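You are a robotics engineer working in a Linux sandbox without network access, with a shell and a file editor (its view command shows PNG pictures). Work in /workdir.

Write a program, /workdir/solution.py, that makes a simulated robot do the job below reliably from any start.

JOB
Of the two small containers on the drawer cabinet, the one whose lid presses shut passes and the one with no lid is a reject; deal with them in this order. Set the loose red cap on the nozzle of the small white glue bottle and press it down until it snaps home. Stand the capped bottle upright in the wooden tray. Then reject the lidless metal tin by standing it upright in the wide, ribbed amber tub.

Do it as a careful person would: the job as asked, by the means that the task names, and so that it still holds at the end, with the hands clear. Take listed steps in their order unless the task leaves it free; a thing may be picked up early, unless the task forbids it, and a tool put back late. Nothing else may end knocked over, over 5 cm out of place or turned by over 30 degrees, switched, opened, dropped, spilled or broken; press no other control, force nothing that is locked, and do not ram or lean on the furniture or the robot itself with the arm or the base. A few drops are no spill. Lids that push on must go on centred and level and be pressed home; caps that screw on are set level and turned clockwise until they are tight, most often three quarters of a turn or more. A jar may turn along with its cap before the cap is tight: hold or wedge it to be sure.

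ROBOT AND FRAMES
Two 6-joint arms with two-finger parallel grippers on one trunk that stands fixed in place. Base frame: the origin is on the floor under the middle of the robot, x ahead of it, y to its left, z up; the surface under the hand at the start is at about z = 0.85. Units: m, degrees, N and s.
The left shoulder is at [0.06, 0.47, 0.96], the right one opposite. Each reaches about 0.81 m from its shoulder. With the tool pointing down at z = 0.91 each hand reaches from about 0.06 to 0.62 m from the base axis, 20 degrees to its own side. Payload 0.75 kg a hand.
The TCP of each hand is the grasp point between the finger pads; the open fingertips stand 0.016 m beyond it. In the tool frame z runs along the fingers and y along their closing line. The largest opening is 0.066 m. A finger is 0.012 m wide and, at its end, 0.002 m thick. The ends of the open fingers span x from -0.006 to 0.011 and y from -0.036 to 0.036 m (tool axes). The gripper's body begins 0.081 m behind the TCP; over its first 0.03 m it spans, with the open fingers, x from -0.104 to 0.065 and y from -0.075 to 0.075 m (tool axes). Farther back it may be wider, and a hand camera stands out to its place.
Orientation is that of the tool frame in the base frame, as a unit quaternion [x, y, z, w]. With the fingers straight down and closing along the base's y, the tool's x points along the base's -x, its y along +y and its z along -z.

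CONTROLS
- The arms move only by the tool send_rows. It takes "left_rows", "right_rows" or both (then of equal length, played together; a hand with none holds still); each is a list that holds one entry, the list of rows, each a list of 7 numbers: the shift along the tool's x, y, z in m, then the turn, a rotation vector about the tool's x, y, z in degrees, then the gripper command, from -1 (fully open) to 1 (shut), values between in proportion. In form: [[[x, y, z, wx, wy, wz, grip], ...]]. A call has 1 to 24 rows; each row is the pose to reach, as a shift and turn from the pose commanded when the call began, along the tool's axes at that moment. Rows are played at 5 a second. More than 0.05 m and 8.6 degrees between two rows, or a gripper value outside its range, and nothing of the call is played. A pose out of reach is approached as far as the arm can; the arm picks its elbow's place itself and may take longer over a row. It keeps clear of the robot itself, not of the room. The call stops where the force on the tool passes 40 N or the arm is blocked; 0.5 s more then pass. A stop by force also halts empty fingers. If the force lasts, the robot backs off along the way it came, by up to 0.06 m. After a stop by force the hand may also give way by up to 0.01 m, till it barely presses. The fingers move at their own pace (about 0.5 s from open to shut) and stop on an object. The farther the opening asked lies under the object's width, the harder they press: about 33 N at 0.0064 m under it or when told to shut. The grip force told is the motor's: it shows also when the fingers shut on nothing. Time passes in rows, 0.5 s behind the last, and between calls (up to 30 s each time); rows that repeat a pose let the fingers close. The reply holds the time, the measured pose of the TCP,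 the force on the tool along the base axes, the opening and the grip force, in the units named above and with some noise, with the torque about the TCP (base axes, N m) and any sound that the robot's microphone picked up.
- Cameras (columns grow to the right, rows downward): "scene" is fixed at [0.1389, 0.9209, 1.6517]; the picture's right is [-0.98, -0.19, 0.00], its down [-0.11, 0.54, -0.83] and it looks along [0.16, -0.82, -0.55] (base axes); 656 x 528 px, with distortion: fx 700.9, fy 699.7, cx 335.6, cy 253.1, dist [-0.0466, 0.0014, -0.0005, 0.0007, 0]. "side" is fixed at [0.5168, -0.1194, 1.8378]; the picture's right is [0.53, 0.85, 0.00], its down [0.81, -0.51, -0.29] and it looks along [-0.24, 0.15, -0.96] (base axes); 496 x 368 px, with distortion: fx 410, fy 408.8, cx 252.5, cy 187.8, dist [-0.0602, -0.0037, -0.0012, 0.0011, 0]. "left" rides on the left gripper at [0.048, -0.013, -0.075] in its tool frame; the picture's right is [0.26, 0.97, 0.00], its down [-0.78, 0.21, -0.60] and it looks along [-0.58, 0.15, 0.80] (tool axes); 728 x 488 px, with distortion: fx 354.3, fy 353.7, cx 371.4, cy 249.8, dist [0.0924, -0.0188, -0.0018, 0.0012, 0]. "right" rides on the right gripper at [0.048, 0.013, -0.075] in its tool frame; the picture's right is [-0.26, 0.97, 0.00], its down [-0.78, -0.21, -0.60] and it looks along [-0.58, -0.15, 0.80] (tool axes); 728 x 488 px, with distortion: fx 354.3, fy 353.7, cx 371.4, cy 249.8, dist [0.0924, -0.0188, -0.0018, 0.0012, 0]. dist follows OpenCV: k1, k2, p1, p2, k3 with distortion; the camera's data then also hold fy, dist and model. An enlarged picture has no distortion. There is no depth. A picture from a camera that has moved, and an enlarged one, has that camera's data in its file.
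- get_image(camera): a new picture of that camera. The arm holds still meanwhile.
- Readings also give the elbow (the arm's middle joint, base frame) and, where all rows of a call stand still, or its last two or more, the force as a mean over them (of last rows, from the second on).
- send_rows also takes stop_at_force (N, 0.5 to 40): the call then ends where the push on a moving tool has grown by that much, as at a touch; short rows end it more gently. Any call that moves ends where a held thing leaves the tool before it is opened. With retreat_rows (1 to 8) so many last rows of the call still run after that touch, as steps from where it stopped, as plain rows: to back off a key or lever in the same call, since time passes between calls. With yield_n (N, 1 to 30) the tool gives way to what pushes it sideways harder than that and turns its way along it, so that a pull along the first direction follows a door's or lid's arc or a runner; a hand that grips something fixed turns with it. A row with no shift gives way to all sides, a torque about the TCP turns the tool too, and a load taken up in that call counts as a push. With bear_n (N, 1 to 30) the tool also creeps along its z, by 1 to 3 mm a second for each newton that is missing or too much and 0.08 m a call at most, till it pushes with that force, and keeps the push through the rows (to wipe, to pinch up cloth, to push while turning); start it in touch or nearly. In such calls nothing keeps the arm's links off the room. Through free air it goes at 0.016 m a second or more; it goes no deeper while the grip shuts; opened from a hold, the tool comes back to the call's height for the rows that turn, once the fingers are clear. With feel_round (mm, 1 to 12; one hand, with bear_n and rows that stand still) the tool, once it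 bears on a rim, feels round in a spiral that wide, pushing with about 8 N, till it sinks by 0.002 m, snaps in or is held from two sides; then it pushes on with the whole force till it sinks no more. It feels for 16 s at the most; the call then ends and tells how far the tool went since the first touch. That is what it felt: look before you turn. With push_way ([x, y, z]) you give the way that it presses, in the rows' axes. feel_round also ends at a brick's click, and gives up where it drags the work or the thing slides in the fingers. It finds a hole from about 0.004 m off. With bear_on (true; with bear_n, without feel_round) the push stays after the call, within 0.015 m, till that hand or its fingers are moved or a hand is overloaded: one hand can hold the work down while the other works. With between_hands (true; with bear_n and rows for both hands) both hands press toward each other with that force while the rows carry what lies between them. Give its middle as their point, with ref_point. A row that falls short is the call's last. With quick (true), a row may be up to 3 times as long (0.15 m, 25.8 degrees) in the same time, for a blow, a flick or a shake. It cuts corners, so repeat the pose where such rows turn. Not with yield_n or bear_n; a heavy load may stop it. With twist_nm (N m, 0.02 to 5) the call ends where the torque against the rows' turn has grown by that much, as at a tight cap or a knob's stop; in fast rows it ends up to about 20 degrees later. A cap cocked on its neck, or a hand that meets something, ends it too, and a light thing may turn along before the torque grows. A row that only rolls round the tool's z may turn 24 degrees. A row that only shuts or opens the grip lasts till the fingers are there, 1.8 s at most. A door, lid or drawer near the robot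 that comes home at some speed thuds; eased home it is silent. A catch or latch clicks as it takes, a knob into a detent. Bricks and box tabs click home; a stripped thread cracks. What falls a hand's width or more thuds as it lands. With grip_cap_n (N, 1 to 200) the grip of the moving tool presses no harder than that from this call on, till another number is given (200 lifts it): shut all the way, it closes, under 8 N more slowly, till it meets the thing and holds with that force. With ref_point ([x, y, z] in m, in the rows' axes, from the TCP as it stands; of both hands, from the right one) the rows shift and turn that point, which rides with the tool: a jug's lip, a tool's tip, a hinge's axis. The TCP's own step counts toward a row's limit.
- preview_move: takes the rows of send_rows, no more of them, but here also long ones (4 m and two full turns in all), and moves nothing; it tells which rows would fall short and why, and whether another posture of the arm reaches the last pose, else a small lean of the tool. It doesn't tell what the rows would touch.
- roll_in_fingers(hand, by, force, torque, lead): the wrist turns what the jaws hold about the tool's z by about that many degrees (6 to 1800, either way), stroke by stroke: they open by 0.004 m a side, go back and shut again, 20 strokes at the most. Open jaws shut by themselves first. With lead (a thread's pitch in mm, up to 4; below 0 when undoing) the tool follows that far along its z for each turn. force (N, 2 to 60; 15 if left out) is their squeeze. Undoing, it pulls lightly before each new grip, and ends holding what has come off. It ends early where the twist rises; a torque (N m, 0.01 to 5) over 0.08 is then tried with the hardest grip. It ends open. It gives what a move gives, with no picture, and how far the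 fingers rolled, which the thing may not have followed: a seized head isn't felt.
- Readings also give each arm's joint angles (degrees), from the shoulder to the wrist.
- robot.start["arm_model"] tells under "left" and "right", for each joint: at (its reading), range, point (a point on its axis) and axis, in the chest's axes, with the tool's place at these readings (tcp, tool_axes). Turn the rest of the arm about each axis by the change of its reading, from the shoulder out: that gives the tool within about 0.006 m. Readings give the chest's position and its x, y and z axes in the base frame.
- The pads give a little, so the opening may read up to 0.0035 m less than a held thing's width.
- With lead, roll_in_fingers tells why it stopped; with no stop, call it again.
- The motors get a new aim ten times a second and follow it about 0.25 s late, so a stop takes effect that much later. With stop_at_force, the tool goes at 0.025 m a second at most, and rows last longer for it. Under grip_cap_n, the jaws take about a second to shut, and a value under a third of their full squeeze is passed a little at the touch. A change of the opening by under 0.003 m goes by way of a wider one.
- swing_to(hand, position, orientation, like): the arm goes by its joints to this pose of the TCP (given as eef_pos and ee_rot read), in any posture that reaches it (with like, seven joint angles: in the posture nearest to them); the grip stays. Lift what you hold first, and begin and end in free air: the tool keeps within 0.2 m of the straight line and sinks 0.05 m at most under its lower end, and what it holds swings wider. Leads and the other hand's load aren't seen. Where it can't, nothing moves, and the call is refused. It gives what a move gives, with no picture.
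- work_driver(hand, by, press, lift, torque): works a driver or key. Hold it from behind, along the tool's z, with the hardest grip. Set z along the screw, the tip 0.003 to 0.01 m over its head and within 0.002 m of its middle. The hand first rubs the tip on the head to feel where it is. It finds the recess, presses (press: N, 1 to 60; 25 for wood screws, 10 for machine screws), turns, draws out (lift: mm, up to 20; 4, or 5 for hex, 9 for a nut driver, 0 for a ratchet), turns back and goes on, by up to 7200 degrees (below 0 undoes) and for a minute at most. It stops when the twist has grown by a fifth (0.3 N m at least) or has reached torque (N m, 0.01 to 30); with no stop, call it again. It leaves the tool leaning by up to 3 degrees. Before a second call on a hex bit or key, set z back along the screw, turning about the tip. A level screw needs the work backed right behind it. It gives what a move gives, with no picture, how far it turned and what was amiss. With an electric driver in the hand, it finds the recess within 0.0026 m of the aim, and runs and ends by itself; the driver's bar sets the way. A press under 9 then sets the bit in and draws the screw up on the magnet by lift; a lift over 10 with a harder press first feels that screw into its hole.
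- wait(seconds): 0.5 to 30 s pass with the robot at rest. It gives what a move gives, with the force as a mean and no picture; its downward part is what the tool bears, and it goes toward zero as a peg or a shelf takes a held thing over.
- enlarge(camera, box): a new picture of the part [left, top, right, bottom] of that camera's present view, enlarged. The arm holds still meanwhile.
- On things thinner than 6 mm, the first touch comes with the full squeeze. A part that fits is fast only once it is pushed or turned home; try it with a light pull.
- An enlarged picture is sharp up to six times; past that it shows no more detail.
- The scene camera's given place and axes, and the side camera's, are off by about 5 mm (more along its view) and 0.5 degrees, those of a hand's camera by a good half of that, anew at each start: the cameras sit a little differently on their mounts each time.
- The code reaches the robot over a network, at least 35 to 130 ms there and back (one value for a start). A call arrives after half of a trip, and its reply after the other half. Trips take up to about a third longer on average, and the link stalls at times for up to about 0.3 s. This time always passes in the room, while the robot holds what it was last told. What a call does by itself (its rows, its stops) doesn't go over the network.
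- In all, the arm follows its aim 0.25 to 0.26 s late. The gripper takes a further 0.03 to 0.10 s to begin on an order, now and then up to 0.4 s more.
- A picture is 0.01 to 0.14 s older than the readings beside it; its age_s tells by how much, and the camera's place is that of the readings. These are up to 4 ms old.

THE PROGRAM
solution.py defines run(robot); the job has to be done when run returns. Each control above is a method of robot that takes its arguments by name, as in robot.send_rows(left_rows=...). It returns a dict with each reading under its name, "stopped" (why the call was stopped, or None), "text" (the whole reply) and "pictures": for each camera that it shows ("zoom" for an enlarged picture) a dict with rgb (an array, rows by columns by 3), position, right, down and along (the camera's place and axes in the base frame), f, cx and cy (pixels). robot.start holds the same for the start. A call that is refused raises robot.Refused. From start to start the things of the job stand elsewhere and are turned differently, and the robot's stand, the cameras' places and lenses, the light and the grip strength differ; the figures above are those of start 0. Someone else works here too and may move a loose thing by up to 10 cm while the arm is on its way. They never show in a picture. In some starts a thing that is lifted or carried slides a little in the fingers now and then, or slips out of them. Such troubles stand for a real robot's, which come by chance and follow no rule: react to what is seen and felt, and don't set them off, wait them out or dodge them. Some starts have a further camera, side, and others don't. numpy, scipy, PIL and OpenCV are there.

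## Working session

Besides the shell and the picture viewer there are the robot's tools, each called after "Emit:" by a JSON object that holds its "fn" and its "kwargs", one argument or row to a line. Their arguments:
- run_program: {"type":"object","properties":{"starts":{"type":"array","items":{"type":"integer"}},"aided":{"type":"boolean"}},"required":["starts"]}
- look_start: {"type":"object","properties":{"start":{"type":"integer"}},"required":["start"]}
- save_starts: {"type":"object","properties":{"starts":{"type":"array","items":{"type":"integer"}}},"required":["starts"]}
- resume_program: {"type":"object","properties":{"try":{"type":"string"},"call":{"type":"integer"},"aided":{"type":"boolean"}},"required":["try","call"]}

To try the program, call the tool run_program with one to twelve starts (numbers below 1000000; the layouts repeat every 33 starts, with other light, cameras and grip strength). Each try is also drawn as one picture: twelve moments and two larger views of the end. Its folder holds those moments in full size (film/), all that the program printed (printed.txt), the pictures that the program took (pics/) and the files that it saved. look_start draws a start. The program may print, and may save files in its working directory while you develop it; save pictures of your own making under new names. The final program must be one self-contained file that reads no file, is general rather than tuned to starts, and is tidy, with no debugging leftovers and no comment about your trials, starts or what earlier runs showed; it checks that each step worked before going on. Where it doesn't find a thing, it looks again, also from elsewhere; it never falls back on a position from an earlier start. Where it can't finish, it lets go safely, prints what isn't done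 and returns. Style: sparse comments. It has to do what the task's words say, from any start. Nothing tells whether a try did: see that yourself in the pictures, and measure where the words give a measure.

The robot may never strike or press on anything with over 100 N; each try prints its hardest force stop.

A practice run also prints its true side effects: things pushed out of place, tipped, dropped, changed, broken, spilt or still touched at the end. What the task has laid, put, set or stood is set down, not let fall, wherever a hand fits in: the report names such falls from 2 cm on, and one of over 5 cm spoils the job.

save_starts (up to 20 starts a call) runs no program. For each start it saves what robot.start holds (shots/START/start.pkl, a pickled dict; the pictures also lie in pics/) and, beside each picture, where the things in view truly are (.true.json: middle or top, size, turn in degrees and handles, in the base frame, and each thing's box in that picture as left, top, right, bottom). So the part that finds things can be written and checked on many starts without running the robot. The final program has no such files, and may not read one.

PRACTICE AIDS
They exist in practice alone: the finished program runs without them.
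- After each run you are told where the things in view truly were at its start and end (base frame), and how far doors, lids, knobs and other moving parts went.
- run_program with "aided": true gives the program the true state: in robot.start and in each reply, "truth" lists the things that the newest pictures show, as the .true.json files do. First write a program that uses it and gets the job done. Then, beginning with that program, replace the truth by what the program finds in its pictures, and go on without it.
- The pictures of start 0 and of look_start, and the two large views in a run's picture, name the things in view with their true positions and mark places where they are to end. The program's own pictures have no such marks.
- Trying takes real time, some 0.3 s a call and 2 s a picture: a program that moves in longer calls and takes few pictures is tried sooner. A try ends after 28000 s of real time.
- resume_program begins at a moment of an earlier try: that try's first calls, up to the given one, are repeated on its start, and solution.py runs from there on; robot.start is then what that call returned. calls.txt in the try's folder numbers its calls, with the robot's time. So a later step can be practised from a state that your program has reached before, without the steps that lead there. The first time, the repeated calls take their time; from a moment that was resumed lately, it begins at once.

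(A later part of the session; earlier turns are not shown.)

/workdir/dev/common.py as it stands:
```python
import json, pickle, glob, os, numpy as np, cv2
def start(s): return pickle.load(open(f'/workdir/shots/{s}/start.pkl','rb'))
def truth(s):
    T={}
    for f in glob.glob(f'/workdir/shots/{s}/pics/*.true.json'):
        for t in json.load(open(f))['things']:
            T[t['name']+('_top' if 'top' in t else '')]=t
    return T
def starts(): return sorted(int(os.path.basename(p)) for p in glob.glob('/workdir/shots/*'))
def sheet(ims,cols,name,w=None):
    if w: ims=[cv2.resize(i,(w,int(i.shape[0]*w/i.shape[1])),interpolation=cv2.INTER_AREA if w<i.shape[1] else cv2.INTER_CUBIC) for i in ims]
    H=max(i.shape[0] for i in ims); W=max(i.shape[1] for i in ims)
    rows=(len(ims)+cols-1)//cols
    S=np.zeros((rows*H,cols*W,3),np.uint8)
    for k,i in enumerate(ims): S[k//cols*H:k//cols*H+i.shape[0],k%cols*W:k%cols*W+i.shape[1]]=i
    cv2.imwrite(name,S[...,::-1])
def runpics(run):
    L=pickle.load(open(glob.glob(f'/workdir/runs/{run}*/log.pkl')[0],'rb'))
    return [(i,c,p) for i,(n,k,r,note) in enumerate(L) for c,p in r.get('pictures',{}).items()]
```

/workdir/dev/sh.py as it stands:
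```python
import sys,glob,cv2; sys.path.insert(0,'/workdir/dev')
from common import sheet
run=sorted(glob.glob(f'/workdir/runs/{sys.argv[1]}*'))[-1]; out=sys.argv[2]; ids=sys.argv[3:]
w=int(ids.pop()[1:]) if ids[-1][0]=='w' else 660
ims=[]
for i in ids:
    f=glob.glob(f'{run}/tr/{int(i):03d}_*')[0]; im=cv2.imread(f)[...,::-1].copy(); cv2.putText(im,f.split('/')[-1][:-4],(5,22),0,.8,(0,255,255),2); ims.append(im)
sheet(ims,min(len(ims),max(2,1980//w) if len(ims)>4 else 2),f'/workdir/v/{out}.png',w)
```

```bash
            arm.set_opening(FULL_OPEN)
        for back in (0.13, 0.06):
            plan.travel(arm, goal(back))
            self.keep_track(camera)
            self.expect(thing, camera)
            if np.linalg.norm(thing.pose.p - planned.p) > 0.025:
                raise Trouble(f"the {thing.shape.name} has been moved")
        arm.set_opening(grip.opening)
        for back, within in ((0.025, 0.003), (0, 0.001)):
            if plan.clearance(arm, goal(0), grip.opening, [thing]) < 0.001:
                raise Trouble(f"there is no room at the {thing.shape.name}")
            for _ in range(4):
                plan.settle(arm, goal(back), within)
                self.expect(thing, camera)
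                if arm.tool.gap(goal(back))[0] < 1.8 * within:
                    break
        arm.set_opening(0, grip_cap_n=grip.squeeze)
        self.note("grip", arm.opening, arm.squeeze)
        if abs(arm.opening - grip.width + 0.001) > 0.004:
            raise Trouble(f"the grip on the {thing.shape.name} has failed")
        rig.take(thing, arm)
        self.lift(thing)

    def lift(self, thing):
        arm = thing.arm
        self.plan.slide(arm, arm.tool.shifted(0.02 * UP), 0.006, learn=False)
        self.expect(thing, self.rig.cameras[arm.hand])

    def holding(self, thing, stance, point):
        """The tool pose, headed like the stance, that has the held thing upright on the point."""
        pose = stance * thing.local
        return stance.turned(align(pose.axis, UP), pose.p).shifted(point - pose.p)

    def release(self, thing, pose):
        arm = thing.arm
        arm.set_opening(min(arm.opening + 0.02, FULL_OPEN), grip_cap_n=200)
        self.rig.put(thing, pose, 0.008)
        self.plan.slide(arm, arm.tool.shifted(0.05 * way_out(arm.tool)), learn=False)

    def set_down(self, thing, box):
        rig, plan, arm = self.rig, self.plan, thing.arm
        camera, rise = rig.cameras[arm.hand], box.shape.height - box.shape.floor + 0.028
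        self.make_way(arm)
        for _ in range(3):
            aimed = box.pose.p
            worth, stance = plan.stance(arm, thing.local, self.spots(thing, box), arm.opening + 0.02, [thing], rise)
            self.note("set_down", worth)
            if worth < -0.015:
                raise Trouble(f"there is no way into the {box.shape.name}")
            offset = (stance * thing.local).p - aimed
            goal = lambda height: self.holding(thing, stance, box.pose.p + offset + height * UP)
            plan.travel(arm, goal(rise))
            self.expect(thing, camera)
            self.keep_track(camera)
            self.expect(box, camera)
            if np.linalg.norm(box.pose.p - aimed) < 0.02:
                break
        for height in (rise - 0.012, 0.012):
            plan.slide(arm, goal(height))
            self.expect(thing, camera)
        self.touch_down(thing, goal)

    def touch_down(self, thing, goal):
        """Lower the thing till the arm is held up by it, and let go."""
        arm = thing.arm
        for depth in (0.004, 0.008, 0.012, 0.016):
            self.plan.slide(arm, goal(-depth), 0.005, learn=False)
            self.note("down", depth, (arm.tool.p - goal(0).p) * 1e3, arm.force)
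            if arm.tool.p[2] - goal(-depth).p[2] > 0.0025:
                break
        self.release(thing, thing.pose)

    # the steps

    def seat(self):
        """Where the cap's mouth is in the bottle's frame."""
        return self.rig.bottle.pose.inv()(self.rig.cap.pose.p)

    def watch_capping(self, arm):
        rig = self.rig
        own = rig.cameras[arm.hand]
        self.expect(rig.cap, own)
        seen = False
        for camera in rig.cameras.values():
            if camera.name != "side" and rig.would_see(camera, rig.bottle):
                seen |= rig.look(camera, [rig.bottle] + [rig.cap] * (camera is not own)).get(rig.bottle, False)
        self.note("seat", self.seat() * 1e3)
        if not seen:
            self.expect(rig.bottle, own)

    def cap_bottle(self):
        rig, plan = self.rig, self.plan
        cap, bottle = rig.cap, rig.bottle
        spots = lambda: [(0, Pose(bottle.pose([0, 0, SEAT])))]
        if not cap.arm:
            self.pick(cap, *self.choose(cap, spots(), [bottle], 0.05, [rig.arms["left"]]))
        arm, helper = cap.arm, rig.other(cap.arm)
        worth, stance = plan.stance(arm, cap.local, spots(), 0.03, [cap, bottle], 0.05)
        if worth < -0.015:
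            raise Trouble("there is no way to the nozzle")
        aimed = bottle.pose.p
        goal = lambda height: self.holding(cap, stance, bottle.pose([0, 0, height]))
        self.make_way(arm)
        plan.travel(arm, goal(BOTTLE.height + 0.035))
        self.keep_track(rig.cameras[arm.hand])
        if np.linalg.norm(bottle.pose.p - aimed) > 0.025:
            raise Trouble("the bottle has been moved")
        tool = plan.lookout(helper, bottle.pose([0, 0, 0.075]), tilts=(35, 20, 45), ignored=[bottle, cap])
        if tool:
            plan.travel(helper, tool)
            self.keep_track(rig.cameras[helper.hand])
        self.watch_capping(arm)
        if np.linalg.norm(bottle.pose.p - aimed) > 0.025:
            raise Trouble("the bottle has been moved")
        for _ in range(4):
            plan.settle(arm, goal(BOTTLE.height + 0.006), 0.0007)
            self.watch_capping(arm)
            if np.linalg.norm(self.seat()[:2]) < 0.0012:
                break
        rig.heard = ""
        for height in (BOTTLE.height - 0.008, *(SEAT - np.array([-0.003, 0.002, 0.006, 0.01, 0.014, 0.02]))):
            plan.slide(arm, goal(height), 0.004, learn=False)
            self.note("press", height, self.seat() * 1e3, arm.force, rig.heard)
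            if "snap" in rig.heard:
                break
            if self.seat()[2] > BOTTLE.height - 0.004:
                raise Trouble("the cap has missed the nozzle")
        self.watch_capping(arm)
        resting = bottle.pose
        plan.slide(arm, arm.tool.shifted(0.015 * UP), 0.005, learn=False)
        bottle.local = resting.shifted(0.015 * UP)
        rig.take(bottle, arm)
        rig.filter.loosen(bottle.slot, freedom(0.004, 2))
        self.watch_capping(arm)
        if abs(self.seat()[2] - SEAT) > 0.006:
            rig.put(bottle, resting, 0.003)
            raise Trouble("the cap has not snapped home")
        bottle.reshape(CAPPED)
        rig.lose(cap)
        rig.things.remove(cap)

    def deliver(self, thing, box):
        if not thing.arm:
            rise = box.shape.height - box.shape.floor + 0.028
            self.pick(thing, *self.choose(thing, self.spots(thing, box), [], rise))
        self.set_down(thing, box)
        self.expect(thing, None)

    def stands_in(self, thing, box):
        return (thing.local and box.local and not thing.arm and thing.upright
                and box.shape.margin(box.pose.inv()(thing.pose.p)) > 0.8 * thing.shape.radius)

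    def to_do(self):
        rig = self.rig
        steps = [("the cap is not on the bottle", rig.bottle.shape is CAPPED, self.cap_bottle),
                 ("the bottle is not in the tray", self.stands_in(rig.bottle, rig.tray), lambda: self.deliver(rig.bottle, rig.tray)),
                 ("the tin is not in the tub", self.stands_in(rig.tin, rig.tub), lambda: self.deliver(rig.tin, rig.tub))]
        return [(lack, step) for lack, done, step in steps if not done]

    def recover(self):
        """Get the hands clear of whatever they do not hold."""
        rig = self.rig
        for arm in rig.arms.values():
            for thing in self.plan.load(arm):
                if not self.verify(thing, rig.cameras[arm.hand]):
                    rig.lose(thing)
            if not self.plan.load(arm) and arm.opening < 0.024:
                arm.set_opening(0.03, grip_cap_n=200)
            if arm.tool.p[2] < 1.0:
                self.plan.slide(arm, arm.tool.shifted(0.04 * (UP if self.plan.load(arm) else way_out(arm.tool))), learn=False)

    def note(self, *a):
        pass

    def do(self):
        rig = self.rig
        self.survey()
        troubled = False
        for _ in range(14):
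            try:
                if troubled:
                    troubled = False
                    self.recover()
                for thing in rig.things:
                    if not thing.local and not self.locate(thing):
                        raise Trouble(f"the {thing.shape.name} is not to be found")
                if self.to_do():
                    self.to_do()[0][1]()
                    continue
                for arm in rig.arms.values():
                    self.make_way(arm)
                for thing in rig.things:
                    self.expect(thing, None)
                if not self.to_do():
                    return
            except (Trouble, rig.robot.Refused) as trouble:
                print("Trouble:", trouble)
                troubled = True
        for lack, _ in self.to_do():
            print("Not done:", lack)


def run(robot):
    Job(robot).do()
E
cd dev && python - <<'E'
from sub import sub
sub('b_shapes.py',
'''    def distance(self, points):
        """Roughly how far''','''    def margin(self, point):
        """How far a point (own frame) lies within the hollow's wall."""
        return self.bore - np.hypot(point[0], point[1])

    def distance(self, points):
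        """Roughly how far''',
'''    radius, error = 0.135, 1.5 * MM
''','''    radius, error = 0.135, 1.5 * MM

    def margin(self, point):
        return (self.half - self.wall - np.abs(point[:2])).min()
''',
'''BOTTLE = Round("bottle", 0.2, [(14.5, 0), (16.5, 3), (16.5, 42.4), (15.3, 48.1), (13.7, 53.8), (9.5, 61.6),
                               (6.95, 66.6), (6.5, 74.2), (3, 78.4), (1.4, 102)], [(16.5, 7.2, 0), (16.5, 38.6, 0), (1.4, 102, 0)])
''','''FLASK = [(14.5, 0), (16.5, 3), (16.5, 42.4), (15.3, 48.1), (13.7, 53.8), (9.5, 61.6), (6.95, 66.6), (6.5, 74.2), (3, 78.4)]
LABEL = [(16.5, 7.2, 0), (16.5, 38.6, 0)]
BOTTLE = Round("bottle", 0.2, FLASK + [(1.4, 102)], LABEL + [(1.4, 102, 0)])
CAPPED = Round("bottle", 0.3, FLASK + [(2.8, 81.9), (5.9, 82), (5.9, 106)], LABEL + [(5.4, 82.5, -0.5), (5.4, 105.5, 0.5)])
''')
sub('c_view.py','''            self.open = cv2.remap(self.open, *maps, cv2.INTER_NEAREST)
        self.rgb = rgb
''','''            self.open = cv2.remap(self.open, *maps, cv2.INTER_NEAREST)
        self.rgb, self.frame = rgb, self.open
''')
sub('d_search.py','    if shape is BOTTLE:\n','    if shape in (BOTTLE, CAPPED):\n','* h if shape is BOTTLE else','* h if shape in (BOTTLE, CAPPED) else')
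sub('e_bodies.py','''        super().__init__(slot, pivot=(0, 0, shape.height / 2))
        self.shape = shape
''','''        super().__init__(slot)
        self.last = None
        self.reshape(shape)

    def reshape(self, shape):
        self.shape, self.pivot = shape, shape.height / 2 * UP

    @property
    def play(self):
        """The covariance of a slide in the fingers or a push along the bench."""
        return freedom(0.004, 8) if self.arm else freedom([0.01, 0.01, 0], [0, 0, 10])
''','''        self.told = self.local
''','''        self.told, self.calibrated = self.local, False
''')
sub('f_arm.py','''        if stopped:
            raise Stopped(stopped)
''','''        if stopped:
            self.anchor()
            raise Stopped(stopped)
''','''            if reply["stopped"]:
                self.command = forward(self.hand, self.joints + self.lead(self.joints, 0))[0]
''','''            if reply["stopped"]:
''','''    def follow(self, poses, pace=0.018, **options):
        self.run([self.joints_for(pose) for pose in poses], pace, **options)

    def line(self, goal, pace=0.018, **options):
        self.follow(straight(self.tool, goal), pace, **options)

    def settle(self, goal, within, pace=0.006):
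        for _ in range(6):
            if np.linalg.norm((goal.p - self.tool.p) * [1, 1, 0.6]) < within and self.tool.gap(goal)[1] < 0.7:
                break
            self.line(goal, pace)

''','','''    def run(self, track, pace, learn=True):
        """Ease along a track of read joint angles at about pace metres a row, and come to rest at its end."""
        track = np.vstack([self.joints, track])
''','''    def follow(self, path, pace, learn):
        """Ease along a path of true poses at about pace metres a row, and come to rest at its end."""
        track = np.vstack([self.joints] + [self.joints_for(tool) for tool in path])
''')
sub('g_rig.py','''    def known(self):''','''    def other(self, arm):
        return self.arms["left" if arm.hand == "right" else "right"]

    def known(self):''')
E
cat > wrap.py <<'E'
"""dev-only: logging wrapper and traces."""
import pickle, time, sys, os, numpy as np, cv2, traceback
np.set_printoptions(precision=1,suppress=True,linewidth=220)
NAMES={'cap':'nozzle cap','bottle':'labelled thin-glue bottle','tin':'swab tin','tub':'amber glue tub','tray':'wooden tray'}
OUT=[None]
def say(*a,loud=False):
    print(*a,file=OUT[0],flush=True)
    if loud: sys.__stdout__.write(' '.join(map(str,a))+'\n') if sys.stdout is None else REAL(*a)
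REAL=print
class Log:
    def __init__(s,robot): s.r=robot; s.log=[('start',{},robot.start,{})]; s.start=robot.start; s.Refused=robot.Refused; s.truth={}; s.keep(robot.start)
    def keep(s,r):
        for t in r.get('truth',[]):
            if 'centre' in t:
                old=s.truth.get(t['name']); s.truth[t['name']]=t
    def __getattr__(s,n):
        def f(**k):
            try: out=getattr(s.r,n)(**k)
            except s.Refused as e: say('REFUSED',n,e,loud=True); raise
            s.log.append((n,k,out,{})); s.keep(out)
            if out.get('stopped'): say(f'[{len(s.log)-1}] STOPPED',out['stopped'],loud=True)
            if out.get('heard'): say(f'[{len(s.log)-1}] SOUND',out['heard'],loud=True)
            return out
        return f
    def save(s):
        for n,k,o,_ in s.log[1:]:
            for p in (o.get('pictures') or {}).values(): p['jpg']=cv2.imencode('.jpg',p.pop('rgb'),[cv2.IMWRITE_JPEG_QUALITY,97,cv2.IMWRITE_JPEG_SAMPLING_FACTOR,cv2.IMWRITE_JPEG_SAMPLING_FACTOR_444])[1]
        pickle.dump(s.log,open('log.pkl','wb'))
    def true(s,name): return s.truth.get(NAMES[name])
def install(S):
    os.makedirs('tr',exist_ok=True); OUT[0]=open('log.txt','w')
    def trace(rig,view,camera,thing,fit):
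        n=len(rig.robot.log)-1
        if fit.pose is None or fit.pull is None: say(f'   [{n}] {camera.name} {thing.shape.name} none'); return
        s=f'   [{n}] {camera.name} f{view.f:.0f} {thing.shape.name} s{fit.support:.2f} c{fit.colour:.2f} v{fit.seen:.2f}'
        if thing.local:
            miss,noise=S.measurement(view,thing,fit); say(s,'miss',miss[:3]*1e3,np.degrees(miss[3:]),f'z{rig.surprise(view,camera,thing,fit):.1f}')
        else: say(s,'at',fit.pose(thing.pivot)*1e3,fit.pose.axis)
        if getattr(view,'_im',None) is None:
            view._im=view.rgb.copy(); m=view.open<view.needs; view._im[m]=view._im[m]//2+np.array([0,0,70],np.uint8)
        for pose,col in ((thing.pose if thing.local else None,(255,255,0)),(fit.pose,(0,255,0))):
            if pose is not None:
                for u,v in S.outline(view,thing.shape,pose,rig.others(thing))[1]: cv2.circle(view._im,(int(u*16),int(v*16)),16,col,-1,cv2.LINE_AA,4)
        cv2.imwrite(f'tr/{n:03d}_{camera.name}.jpg',view._im[...,::-1])
    S.Rig.trace=trace
    def note(job,*a):
        rig=job.rig; say(f'[{len(rig.robot.log)-1}]',*[round(float(x),4) if isinstance(x,(float,np.floating)) else x for x in a])
    S.Job.note=note
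    def errs(rig): return ' '.join(f"{t.shape.name}{(t.middle-rig.robot.true(t.shape.name)['centre'])*1e3}" for t in rig.known() if rig.robot.true(t.shape.name))
    for name in [n for n in vars(S.Job) if n in ('survey','locate','pick','set_down','cap_bottle','recover','release','stand_up','finish')]:
        def deco(fn,name):
            def g(job,*a,**k):
                tag=name+' '+(a[0].shape.name if a and hasattr(a[0],'shape') else '')
                say(f'[{len(job.rig.robot.log)-1}] >> {tag} t={time.process_time():.0f}')
                r=fn(job,*a,**k); say(f'[{len(job.rig.robot.log)-1}] << {tag}',r,errs(job.rig)); return r
            return g
        setattr(S.Job,name,deco(getattr(S.Job,name),name))
def main(S,robot,body=None):
    robot=Log(robot); install(S)
    S.print=lambda *a: say(f'[{len(robot.log)-1}]',*a,loud=True)
    try: (body or S.run)(robot)
    except Exception: say(traceback.format_exc()[-1200:],loud=True)
    finally: robot.save()
E
cat > ../solution.py <<'E'
import sys; sys.path.insert(0,'/workdir/dev')
import sol, wrap
def run(robot): wrap.main(sol,robot)
E
sh build.sh; cat viz.py; cat > t_off.py <<'E'
from viz import *; import wrap,time,sol,sys,os
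os.makedirs('/tmp/off',exist_ok=True); os.chdir('/tmp/off'); wrap.install(sol); sol.Arm.anchor=lambda s:None
sol.Job.note=lambda s,*a: print('    ',*[round(float(x),4) if isinstance(x,(float,np.floating)) else x for x in a])
class R: pass
for s in map(int,sys.argv[1:]):
    r=R(); r.start=start(s); r.Refused=Exception; t=time.time()
    job=Job(wrap.Log(r)); job.survey(); rig=job.rig
    print(s,round(time.time()-t,1),*[f"{n}{((x.pose.p-tpose(truth(s),n).p)*1e3)[:2]}" for x in rig.known() for n in [x.shape.name]])
    for f in (lambda:job.choose(rig.cap,[(0,Pose(rig.bottle.pose([0,0,SEAT])))],[rig.bottle],.05,[rig.arms['left']]),lambda:job.choose(rig.tin,job.spots(rig.tin,rig.tub),[],.131)):
        try: f()
        except Trouble as e: print('    ',e)
    print('    ',round(time.time()-t,1))
E
python t_off.py 0 1 14 15
```

```text
from common import *
import sol
from sol import *
np.set_printoptions(precision=2,suppress=True,linewidth=200)
NAMES={'cap':('nozzle cap',.012),'bottle':('labelled thin-glue bottle',.052),'tin':('swab tin',.05),'tub':('wax tub_top',.012),'tray':('wooden tray_top',.008)}
SH={s.name:s for s in (CAP,BOTTLE,TIN,TUB,TRAY)}
def tpose(T,n):
    t=T[NAMES[n][0]]; return Pose([*t.get('centre',t.get('top'))[:2],.85])
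def tdict(lst): return {t['name']+('_top' if 'top' in t else ''):t for t in lst}
def draw(view,items,k=1,crop=None,size=500,mask=True):
    im=view.rgb.copy(); o=np.zeros(2)
    if mask: im[view.open<2]=im[view.open<2]//2+np.array([0,0,70],np.uint8)
    if crop is not None:
        px=view.project(crop[1](crop[0].hull())); c=(px.min(0)+px.max(0))/2; h=np.ptp(px,axis=0).max()*.62+3; k=size/2/h; o=c-h
        im=cv2.warpAffine(im,np.array([[k,0,-k*o[0]],[0,k,-k*o[1]]]),(size,size),flags=cv2.INTER_CUBIC)
    elif k!=1: im=cv2.warpAffine(im,np.array([[k,0,0],[0,k,0]],float),tuple((view.size*k).astype(int)),flags=cv2.INTER_CUBIC)
    for sh,pose,*col in items:
        for u,v in (outline(view,sh,pose,[])[1]-o)*k: cv2.circle(im,(int(u*16),int(v*16)),18,col[0] if col else (0,255,0),-1,cv2.LINE_AA,4)
    return im
def loadlog(run): return pickle.load(open(sorted(glob.glob(f'/workdir/runs/{run}*/log.pkl'))[0],'rb'))
def rpose(r,h): return Pose(r[h+'_eef_pos'],Rotation.from_quat(r[h+'_ee_rot']).as_matrix())
def mkview(r,cam,pic=None,wood=None):
    v=View(pic or r['pictures'][cam],wood)
    for h in SIDE:
        tool=rpose(r,h); own=h==cam
        for k,part in enumerate(hand_parts(h,r[h+'_gripper_width'])):
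            if not own or k<2: v.hide(tool(part),0.002 if own else 0.004)
        if not own:
            for c,rad in zip(*arm_balls(h,np.array(r[h+'_joint angles'])[[0,1,3,4,5,6]])):
                v.hide(c+block(*[(-.55*rad,.55*rad)]*3),0)
    return v
class Group:
    name='group'
    def __init__(s,items): s.items=items; s.height=0; s.radius=1
    def edges(s,eye):
        P,N=[],[]
        for sh,pose in s.items:
            p,n=sh.edges(pose.inv()(eye)); p=pose(p); k=~hidden(p,eye,s.items)
            if sh is CAP: k&=np.arange(len(k))%3==0
            P.append(p[k]); N.append(n[k]@pose.R.T)
        return np.vstack(P),np.vstack(N)
    def distance(s,p): return np.ones(p.shape[:-1])
def camfit(v,items,tool,inits):
    """returns E with true tool = E * read tool"""
    G=Group(items); best=None
    for E in inits:
        f=Fit(E.inv())
        dist=.2
        piv=v.pose([0,0,dist])
        for slack in (.012,):
            f=refine(v,G,f.pose,.015,4,slack,pivot=piv)
        if best is None or f.support>best.support: best=f
    best=refine(v,G,best.pose,.03,6,.003,pivot=piv)
    return best.pose.inv(),best.support
0 13.2 tub[ 2.4 -0.7] tray[0.8 1.3] tin[2.7 0.2] bottle[1.2 1.4] cap[1.8 1.4]
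     choose 0.0049 right 14.999 [63.2 40.7 64.8  2.1 59.6 -7.6]
     choose 0.0133 left 24.998 [ 45.9  -0.1 116.8  -4.   38.5   8.6]
     29.5
1 11.3 tub[-4.5  3.9] tray[-2.1  4.8] tin[-5.1  4.1] bottle[-4.4  4.4] cap[-5.2  4.9]
     choose 0.0143 left 9.9985 [ 48.1  36.9  71.    5.9  63.7 -34.1]
     choose 0.0034 left 35.0016 [ 36.4   1.4 118.8  -8.7  25.3  13.1]
     21.0
14 11.1 tub[-5.3  3. ] tray[-1.6  3.8] tin[-4.9  0.8] bottle[-5.8  3.6] cap[-5.5  2.7]
     choose 0.0125 right 50.0001 [ 61.9  43.   74.1 -34.4  16.2  41. ]
     choose 0.0172 left 20.0033 [ 34.8   1.7 113.2   2.5  45.3  -6.6]
     24.5
15 12.3 tub[2. 8.] tray[-1.5  4.7] tin[-0.4  3.7] bottle[-0.2  3.3] cap[-0.6  3.9]
     choose 0.0219 right 14.9992 [63.9 30.4 83.2 -1.3 51.4  4.4]
     choose 0.0121 left 25.0067 [ 46.6  -2.9 120.1   2.4  37.8  -5.1]
     25.9
```

Emit:
{"fn": "run_program", "kwargs": {
  "starts": [15],
  "aided": true
}}

```text
start 15: the program ran to its end; ended at 542 s after 286 calls; force stops 0; side effects: swab tin is still touched; picture: runs/011_start15/film.png
truly, at the start (base frame, m): labelled thin-glue bottle middle [0.37, -0.089, 0.902], turned 34.0 degrees; wooden tray top [0.417, -0.24, 0.858], turned 88.0 degrees; swab tin middle [0.305, 0.155, 0.9], turned -109.0 degrees; wax tub top [0.547, 0.061, 0.862], turned -65.0 degrees; nozzle cap middle [0.297, 0.0, 0.862], turned 90.0 degrees; wooden tray middle [0.417, -0.24, 0.875], turned 90.0 degrees; amber glue tub middle [0.547, 0.061, 0.907], turned -65.0 degrees; lid middle [0.48, 0.42, 1.033], turned -100.0 degrees; top abrasives cabinet drawer middle [0.471, -0.08, 0.719], slid to 0.0 (shut 0.0, open 0.385); wood-glue bottle middle [0.48, 0.42, 0.944], turned -100.0 degrees
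truly, at the end (base frame, m): labelled thin-glue bottle middle [0.421, -0.236, 0.91], turned 13.0 degrees; wooden tray top [0.417, -0.24, 0.858], turned 88.0 degrees; swab tin middle [0.288, 0.157, 0.902], turned -134.0 degrees; wax tub top [0.547, 0.061, 0.862], turned -65.0 degrees; amber glue tub middle [0.547, 0.061, 0.907], turned -65.0 degrees; wood-glue bottle middle [0.48, 0.42, 0.944], turned -100.0 degrees; lid middle [0.48, 0.42, 1.033], turned -100.0 degrees; nozzle cap middle [0.421, -0.236, 0.953], turned 59.0 degrees; wooden tray middle [0.417, -0.24, 0.875], turned 90.0 degrees; top abrasives cabinet drawer middle [0.471, -0.08, 0.719], slid to 0.0 (shut 0.0, open 0.385)
truly, parts that move: top abrasives cabinet drawer slides from 0 (shut) to 385 (open) mm: 0 at the start, 0 to 0 on the way, 0 at the end; second abrasives cabinet drawer slides from 0 (shut) to 385 (open) mm: 0 at the start, 0 to 0 on the way, 0 at the end
[41] SOUND snap
[82] Trouble: the grip on the tin has failed
[103] Trouble: the grip on the tin has failed
[122] Trouble: the grip on the tin has failed
[144] Trouble: the grip on the tin has failed
[163] Trouble: the grip on the tin has failed
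[180] Trouble: the grip on the tin has failed
[197] Trouble: the grip on the tin has failed
[214] Trouble: the grip on the tin has failed
[233] Trouble: the grip on the tin has failed
[250] Trouble: the grip on the tin has failed
[268] Trouble: the grip on the tin has failed
[286] Trouble: the grip on the tin has failed
[286] Not done: the tin is not in the tub
```

```bash
cd /workdir && sed -n '1,200p' runs/011_start15/log.txt | cut -c1-150 | awk '/\[10[4-9]\]/{exit} {print}' | sed -n '14,200p'
```

```text
   [2] left f354 bottle s0.86 c1.00 v0.70 miss [7.7 7.3 0.2] [1.4 1.2 0. ] z3.9
   [2] left f354 cap s0.88 c1.00 v1.00 miss [  3.8  -3.1 -21.8] [0.6 1.6 0.4] z1.0
   [2] right f354 tub s0.21 c0.28 v0.39 miss [ -7.4 -12.3  -6.9] [-0.2  3.2  0. ] z0.6
   [2] right f354 tray s0.60 c0.95 v0.84 miss [ -6.6   7.1 -11.4] [1.8 0.  0.3] z0.9
   [2] right f354 bottle s0.83 c1.00 v1.00 miss [-0.1 -2.1  7.1] [2.  2.3 0. ] z2.3
   [2] right f354 cap s1.00 c1.00 v1.00 miss [  8.   11.2 -32.7] [-0.3  1.2 -0.1] z1.4
[2] << survey  None tub[1.8 8.3 0.3] tray[-2.1  4.5 -0. ] tin[-1.   3.5  0.1] bottle[-0.9  3.  -0.9] cap[-1.3  3.7 -0. ]
[2] >> cap_bottle  t=13
[2] choose 0.0219 right 14.9991 [63.9 30.3 83.4 -1.3 51.3  4.5]
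[2] >> pick cap t=14
   [5] right f354 tub s0.75 c0.55 v0.49 miss [-2.6 -2.7  3. ] [ 0.6  0.2 -0. ] z0.4
   [5] right f354 tin s0.89 c0.98 v0.52 miss [-2.2  0.8 -0.2] [-0.6  0.1 -0. ] z0.7
   [5] right f354 bottle s0.88 c1.00 v0.74 miss [1.5 2.2 0.2] [ 0.8 -0.1 -0. ] z1.7
   [5] right f354 cap s0.93 c1.00 v1.00 miss [  4.9   5.6 -19.2] [-0.8  1.5 -2.2] z1.9
   [6] right f2377 cap s0.95 c1.00 v1.00 miss [ 1.3  1.6 -5. ] [ 0.3  0.1 11.7] z1.6
   [8] right f354 tub s0.78 c0.53 v0.33 miss [-7.9 -6.2  4.2] [ 0.7 -0.3 -0. ] z1.4
   [8] right f354 tin s0.98 c0.74 v0.53 miss [-2.2 -0.9  0.4] [-0.6  0.2 -0. ] z1.4
   [8] right f354 bottle s0.33 c0.26 v0.43 miss [-6.7  6.4 -3.6] [ 0.3 -1.7 -0. ] z5.2
   [8] right f354 cap s0.95 c1.00 v1.00 miss [  4.1   5.5 -12.2] [-2.3  2.2 -4.6] z2.7
   [9] right f518 bottle s0.86 c0.22 v0.41 miss [-1.2  0.9  1. ] [ 0.5  0.6 -0. ] z1.2
   [10] right f2221 cap s0.99 c1.00 v1.00 miss [ 1.   1.2 -3.2] [-0.   0.5 23. ] z1.8
   [13] right f1529 cap s1.00 c1.00 v1.00 miss [ 0.8  1.3 -2.6] [-0.4  1.2 22. ] z1.9
   [15] right f1325 cap s1.00 c1.00 v1.00 miss [ 0.6  0.8 -1.2] [-0.8  2.  23.9] z2.0
[16] grip 0.0103 32.6
   [18] right f1276 cap s0.90 c0.90 v1.00 miss [ 0.1 -0.6 -0.3] [-0.5  1.1 12.5] z0.6
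[18] << pick cap None tub[3.1 5.8 0.3] tray[-1.8  2.9 -0. ] tin[-2.1  2.9  0.2] bottle[-0.8  1.7 -0.8] cap[-1.5  2.9 -1. ]
   [21] right f354 tray s0.78 c0.26 v0.25 miss [-1.2 -1.5  1.8] [-1.  -0.7  0.1] z0.5
   [21] right f354 tin s0.86 c-0.15 v0.33 miss [-0.1  0.5 -0.5] [-2.  -0.1 -0. ] z0.4
   [21] right f354 bottle s0.92 c1.00 v0.57 miss [-0.4 -0.5  2.1] [ 0.6 -0.3 -0. ] z0.8
   [21] right f354 cap s0.78 c0.94 v1.00 miss [ 0.3 -0.2 -0.2] [ 0.4 -1.7 14.4] z1.4
   [22] right f858 tin s0.17 c0.39 v0.41 miss [ 14.2 -14.4   8.9] [-0.4  0.4  0. ] z5.1
   [23] scene f4202 tin s0.81 c0.53 v1.00 miss [3.8 2.4 9.1] [-0.   0.5 -0. ] z1.2
   [25] left f354 tub s0.86 c0.72 v0.26 miss [-8.1 -2.2  6.8] [-0.3 -1.2 -0. ] z0.6
   [25] left f354 tray s0.54 c0.53 v0.80 miss [ 4.5 -0.3 -4.3] [0.5 0.1 0.5] z0.7
   [25] left f354 bottle s0.92 c0.94 v1.00 miss [-5.   6.6  4.4] [-0.2  0.3  0. ] z2.0
   [25] left f354 cap s0.32 c0.33 v0.58 miss [ 14.9 -18.9 -12.4] [0.3 0.1 0. ] z3.2
   [26] right f1496 cap s0.94 c0.83 v1.00 miss [ 0.2  0.3 -0.3] [-1.1  0.7 -7.3] z1.2
   [27] scene f4234 bottle s0.78 c0.99 v1.00 miss [ 2.7  7.8 13.6] [ 0.2 -0.1 -0. ] z2.0
   [27] scene f4234 cap s0.76 c0.92 v0.37 miss [-5.1 -5.9 -8.5] [-2.2 -2.6  0. ] z2.0
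   [28] left f704 bottle s0.89 c0.94 v1.00 miss [-2.3  3.4  1.5] [-0.2  0.2  0. ] z1.5
   [28] left f704 cap s0.98 c0.33 v0.40 miss [  8.2 -10.4  -2. ] [-0.6 -1.  -1.3] z1.4
   [29] right f1044 bottle s0.91 c1.00 v0.51 miss [-0.4 -0.3  1.6] [ 0.4 -0.3 -0. ] z0.9
[29] seat [  0.4   1.3 136.9]
   [34] right f1496 cap s0.94 c0.82 v1.00 miss [ 0.3  0.3 -0.4] [-0.   0.7 -4.9] z0.8
   [35] scene f4288 bottle s0.81 c0.99 v0.89 miss [2.7 5.6 9.7] [ 1.8 -0.6 -0. ] z2.9
   [35] scene f4288 cap s0.71 c0.99 v0.23 miss [-12.5 -25.4 -42.2] [ 3.1 -2.6  0.1] z0.6
   [36] left f847 bottle s0.87 c1.00 v1.00 miss [-1.3  2.   0.9] [-0.1  0.2  0. ] z1.1
   [36] left f847 cap s0.90 c0.33 v0.35 miss [  8.2 -10.6  -2.3] [-0.1 -1.1 -0.3] z0.9
   [37] right f867 bottle s0.81 c1.00 v0.72 miss [-0.7 -0.1  0.9] [-0.6  1.   0. ] z1.8
[37] seat [  0.6   0.1 108.6]
[38] press 0.094 [ 0.1  0.2 94.2] [-1.3 -1.  -2.8] 
[39] press 0.084 [-0.2 -0.3 83.7] [-3.  -2.7 -4. ] 
[40] press 0.079 [ 0.5  1.2 80.9] [1.  2.3 0.2] 
[41] SOUND snap
[41] press 0.075 [ 0.5  0.9 79.9] [-6.1 -5.1 -0.7] snap
   [42] right f1509 cap s0.90 c0.82 v1.00 miss [ 0.2  0.2 -0.3] [-0.2  0.4  0.7] z0.5
   [43] scene f4273 bottle s0.74 c0.77 v0.89 miss [4.  6.6 8.4] [ 1.5 -0.6 -0. ] z4.2
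   [43] scene f4273 cap s0.66 c0.88 v0.22 miss [-10.3 -22.  -37. ] [ 2.6 -1.7 -0. ] z0.8
   [44] left f1049 bottle s0.92 c0.99 v0.80 miss [0.7 3.4 0.7] [ 0.1 -0.  -0. ] z5.4
   [44] left f1049 cap s0.41 c0.29 v0.71 miss [  4.6  -5.4 -17. ] [13.2 14.8 -0.7] z9.7
   [45] right f671 bottle s0.91 c0.84 v0.70 miss [-1.  -1.   0.7] [-1.2  1.3  0. ] z2.4
[45] seat [-0.1 -0.2 80.8]
   [47] right f1521 cap s0.91 c0.82 v1.00 miss [ 0.4  0.4 -0.5] [-0.3  0.6 -5.2] z0.8
   [48] scene f4273 bottle s0.69 c0.76 v0.88 miss [2.3 3.8 7.1] [ 5.4 -3.  -0. ] z1.8
   [48] scene f4273 cap s0.75 c0.92 v0.24 miss [ -7.7 -15.8 -25.7] [ 3.4 -0.3  0. ] z0.9
   [49] left f964 bottle s0.92 c0.98 v0.80 miss [-0.9  0.4 -0.8] [-4.   1.9 -0. ] z5.1
   [49] left f964 cap s0.93 c0.32 v0.29 miss [ 7.4 -9.8 -2.9] [-0.8 -1.   0.5] z0.7
   [50] right f658 bottle s0.83 c0.83 v0.72 miss [-0.6 -1.7  1.3] [-0.5  0.3 -0. ] z1.6
[50] seat [-0.   0.  80.5]
[50] << cap_bottle  None tub[4.4 1.8 0.3] tray[ 0.9  0.9 -0. ] tin[ 0.9 -1.   0.2] bottle[ 0.4 -1.   1.8]
[50] >> set_down bottle t=31
[51] set_down 0.0218
   [55] right f666 bottle s0.79 c0.73 v0.96 miss [-0.9 -0.4  1.7] [-0.3  0.5 -0.8] z1.3
   [56] right f354 tray s0.53 c0.43 v0.42 miss [-4.3  0.4  4.8] [ 1.1 -0.5  0.3] z0.8
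   [56] right f354 bottle s0.77 c0.73 v0.96 miss [-1.  -0.6  2. ] [-0.1  0.2 -0.6] z1.2
   [57] right f379 tray s0.61 c0.41 v0.40 miss [-0.7 -4.7 13.5] [-0.  -1.3  0. ] z1.8
   [59] right f660 bottle s0.76 c0.73 v0.96 miss [-0.8 -0.3  1.4] [-0.2  0.1 -0.2] z0.9
   [61] right f660 bottle s0.77 c0.73 v0.96 miss [-0.7 -0.3  1.3] [-0.1  0.1 -2.9] z0.8
[62] down 0.004 [ 1.7  0.3 -1.9] [1.7 0.4 1.7]
[63] down 0.008 [ 2.9  1.3 -2. ] [ 0.7 -2.1  0.9]
[63] >> release bottle t=35
[65] << release bottle None tub[4.  1.5 0.3] tray[ 0.1  0.6 -0. ] tin[ 0.6 -1.1  0.2] bottle[-0.1 -1.6  1. ]
[65] << set_down bottle None tub[4.  1.5 0.3] tray[ 0.1  0.6 -0. ] tin[ 0.6 -1.1  0.2] bottle[-0.1 -1.6  1. ]
   [66] scene f4247 bottle s0.73 c0.72 v1.00 miss [2.4 8.2 8.5] [0.  0.4 0. ] z1.0
[66] choose 0.0114 left 25.0049 [ 47.   -2.1 119.2   2.2  38.   -4.5]
[66] >> pick tin t=46
   [69] left f354 tub s0.80 c0.89 v0.73 miss [ 5.2  3.8 -1.3] [ 0.5 -0.1  0. ] z0.4
   [69] left f354 tray s0.87 c0.41 v0.33 miss [ 18.3 -14.  -12.7] [ 1.1 -0.5  1.2] z1.2
   [69] left f354 tin s0.92 c0.98 v0.27 miss [ 1.8  3.2 -1.1] [ 1. -1.  0.] z1.3
   [70] left f648 tin s0.91 c0.99 v0.27 miss [ 1.2 -0.4 -1.1] [ 0.3 -1.2 -0. ] z0.7
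   [72] left f354 tub s0.74 c0.88 v0.65 miss [-3.7  0.2  0.3] [0.5 0.7 0. ] z0.8
   [72] left f354 tray s0.40 c0.37 v0.41 miss [19.7 38.2  8.1] [ 3.7  3.  -6.9] z3.6
   [72] left f354 tin s0.97 c0.89 v0.45 miss [ 0.2 -0.9 -0.8] [ 0.4  0.3 -0. ] z0.5
   [73] left f1092 tray s0.39 c0.49 v0.36 miss [27.6 36.3  5.7] [ 4.5  1.  -1.8] z6.7
   [74] scene f2008 tray s0.60 c0.65 v1.00 miss [-0.4 -3.1 -4.6] [ 0.9  1.  -0.4] z0.6
   [75] left f494 tin s0.83 c0.88 v0.43 miss [ 0.2 -0.5 -0.7] [ 0.3  0.5 -0. ] z0.4
   [78] left f412 tin s0.91 c0.68 v0.52 miss [-0.5 -0.3 -0.9] [ 0.4  0.3 -0. ] z0.6
   [81] left f374 tin s0.86 c0.31 v0.60 miss [ 0.3 -0.1 -0.9] [ 0.2  0.3 -0. ] z0.6
[82] grip 0.0033 32.4
[82] Trouble: the grip on the tin has failed
[82] >> recover  t=51
[84] << recover  None tub[3.5 0.8 0.3] tray[0.8 0.3 0. ] tin[3.  3.9 0.2] bottle[0.4 0.1 1. ]
[84] choose 0.0114 left 24.9975 [ 46.9  -2.1 119.2   2.2  38.   -4.7]
[84] >> pick tin t=61
   [87] left f354 tub s0.82 c0.89 v0.73 miss [-0.5 -0.2  2.3] [-0.1  0.3  0. ] z0.4
   [87] left f354 tray s0.33 c0.48 v0.41 miss [ 23.1  43.3 -10.5] [ 0.6 -0.8  1.2] z6.8
   [87] left f354 tin s0.98 c1.00 v0.31 miss [-2.2 -3.2  0.8] [ 0.9 -0.1  0. ] z2.1
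   [88] left f1166 tray s0.66 c0.29 v0.29 miss [ 5.1 -3.3 -4.8] [-1.3  0.9 -1.9] z0.7
   [89] left f653 tin s0.96 c0.99 v0.30 miss [ 0.9 -1.4 -1.5] [ 1.  -0.9 -0. ] z1.0
   [91] left f354 tub s0.71 c0.88 v0.66 miss [-2.1  0.3  0.7] [0.7 0.2 0. ] z0.5
   [91] left f354 tray s0.35 c0.45 v0.44 miss [26.8 44.   5.1] [ 5.1  1.3 -3.8] z5.9
   [91] left f354 tin s0.95 c0.91 v0.42 miss [-0.9 -1.8 -1.6] [ 1.  0. -0.] z1.4
   [92] left f1093 tray s0.36 c0.44 v0.33 miss [30.6 41.   3.8] [ 4.7  1.1 -3.5] z7.3
   [93] scene f2020 tray s0.59 c0.65 v1.00 miss [-0.6 -3.2 -4.7] [ 0.9  0.9 -0.3] z0.6
   [94] left f488 tin s0.87 c0.93 v0.42 miss [ 0.2 -1.1 -1.9] [ 1.1 -0.  -0. ] z0.9
   [97] left f409 tin s0.85 c0.78 v0.52 miss [-0.4 -1.5 -2. ] [ 1.  -0.2 -0. ] z1.4
   [99] left f370 tin s0.87 c0.32 v0.58 miss [-1.4 -0.7 -1.3] [ 1.1  0.3 -0. ] z2.0
   [101] left f386 tin s0.54 c0.59 v0.46 miss [ -6.9   5.3 -11.7] [0.8 0.  0. ] z9.8
   [102] scene f4252 tin s0.82 c0.16 v0.41 miss [-0.2 -4.  -0.2] [ 0.3 -0.3 -0. ] z3.9
[103] grip 0.0031 33.1
[103] Trouble: the grip on the tin has failed
[103] >> recover  t=67
```

```bash
cd /workdir && python dev/sh.py 011 a 70 81 101 102 44 49 w660
```

```text
(no output)
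```

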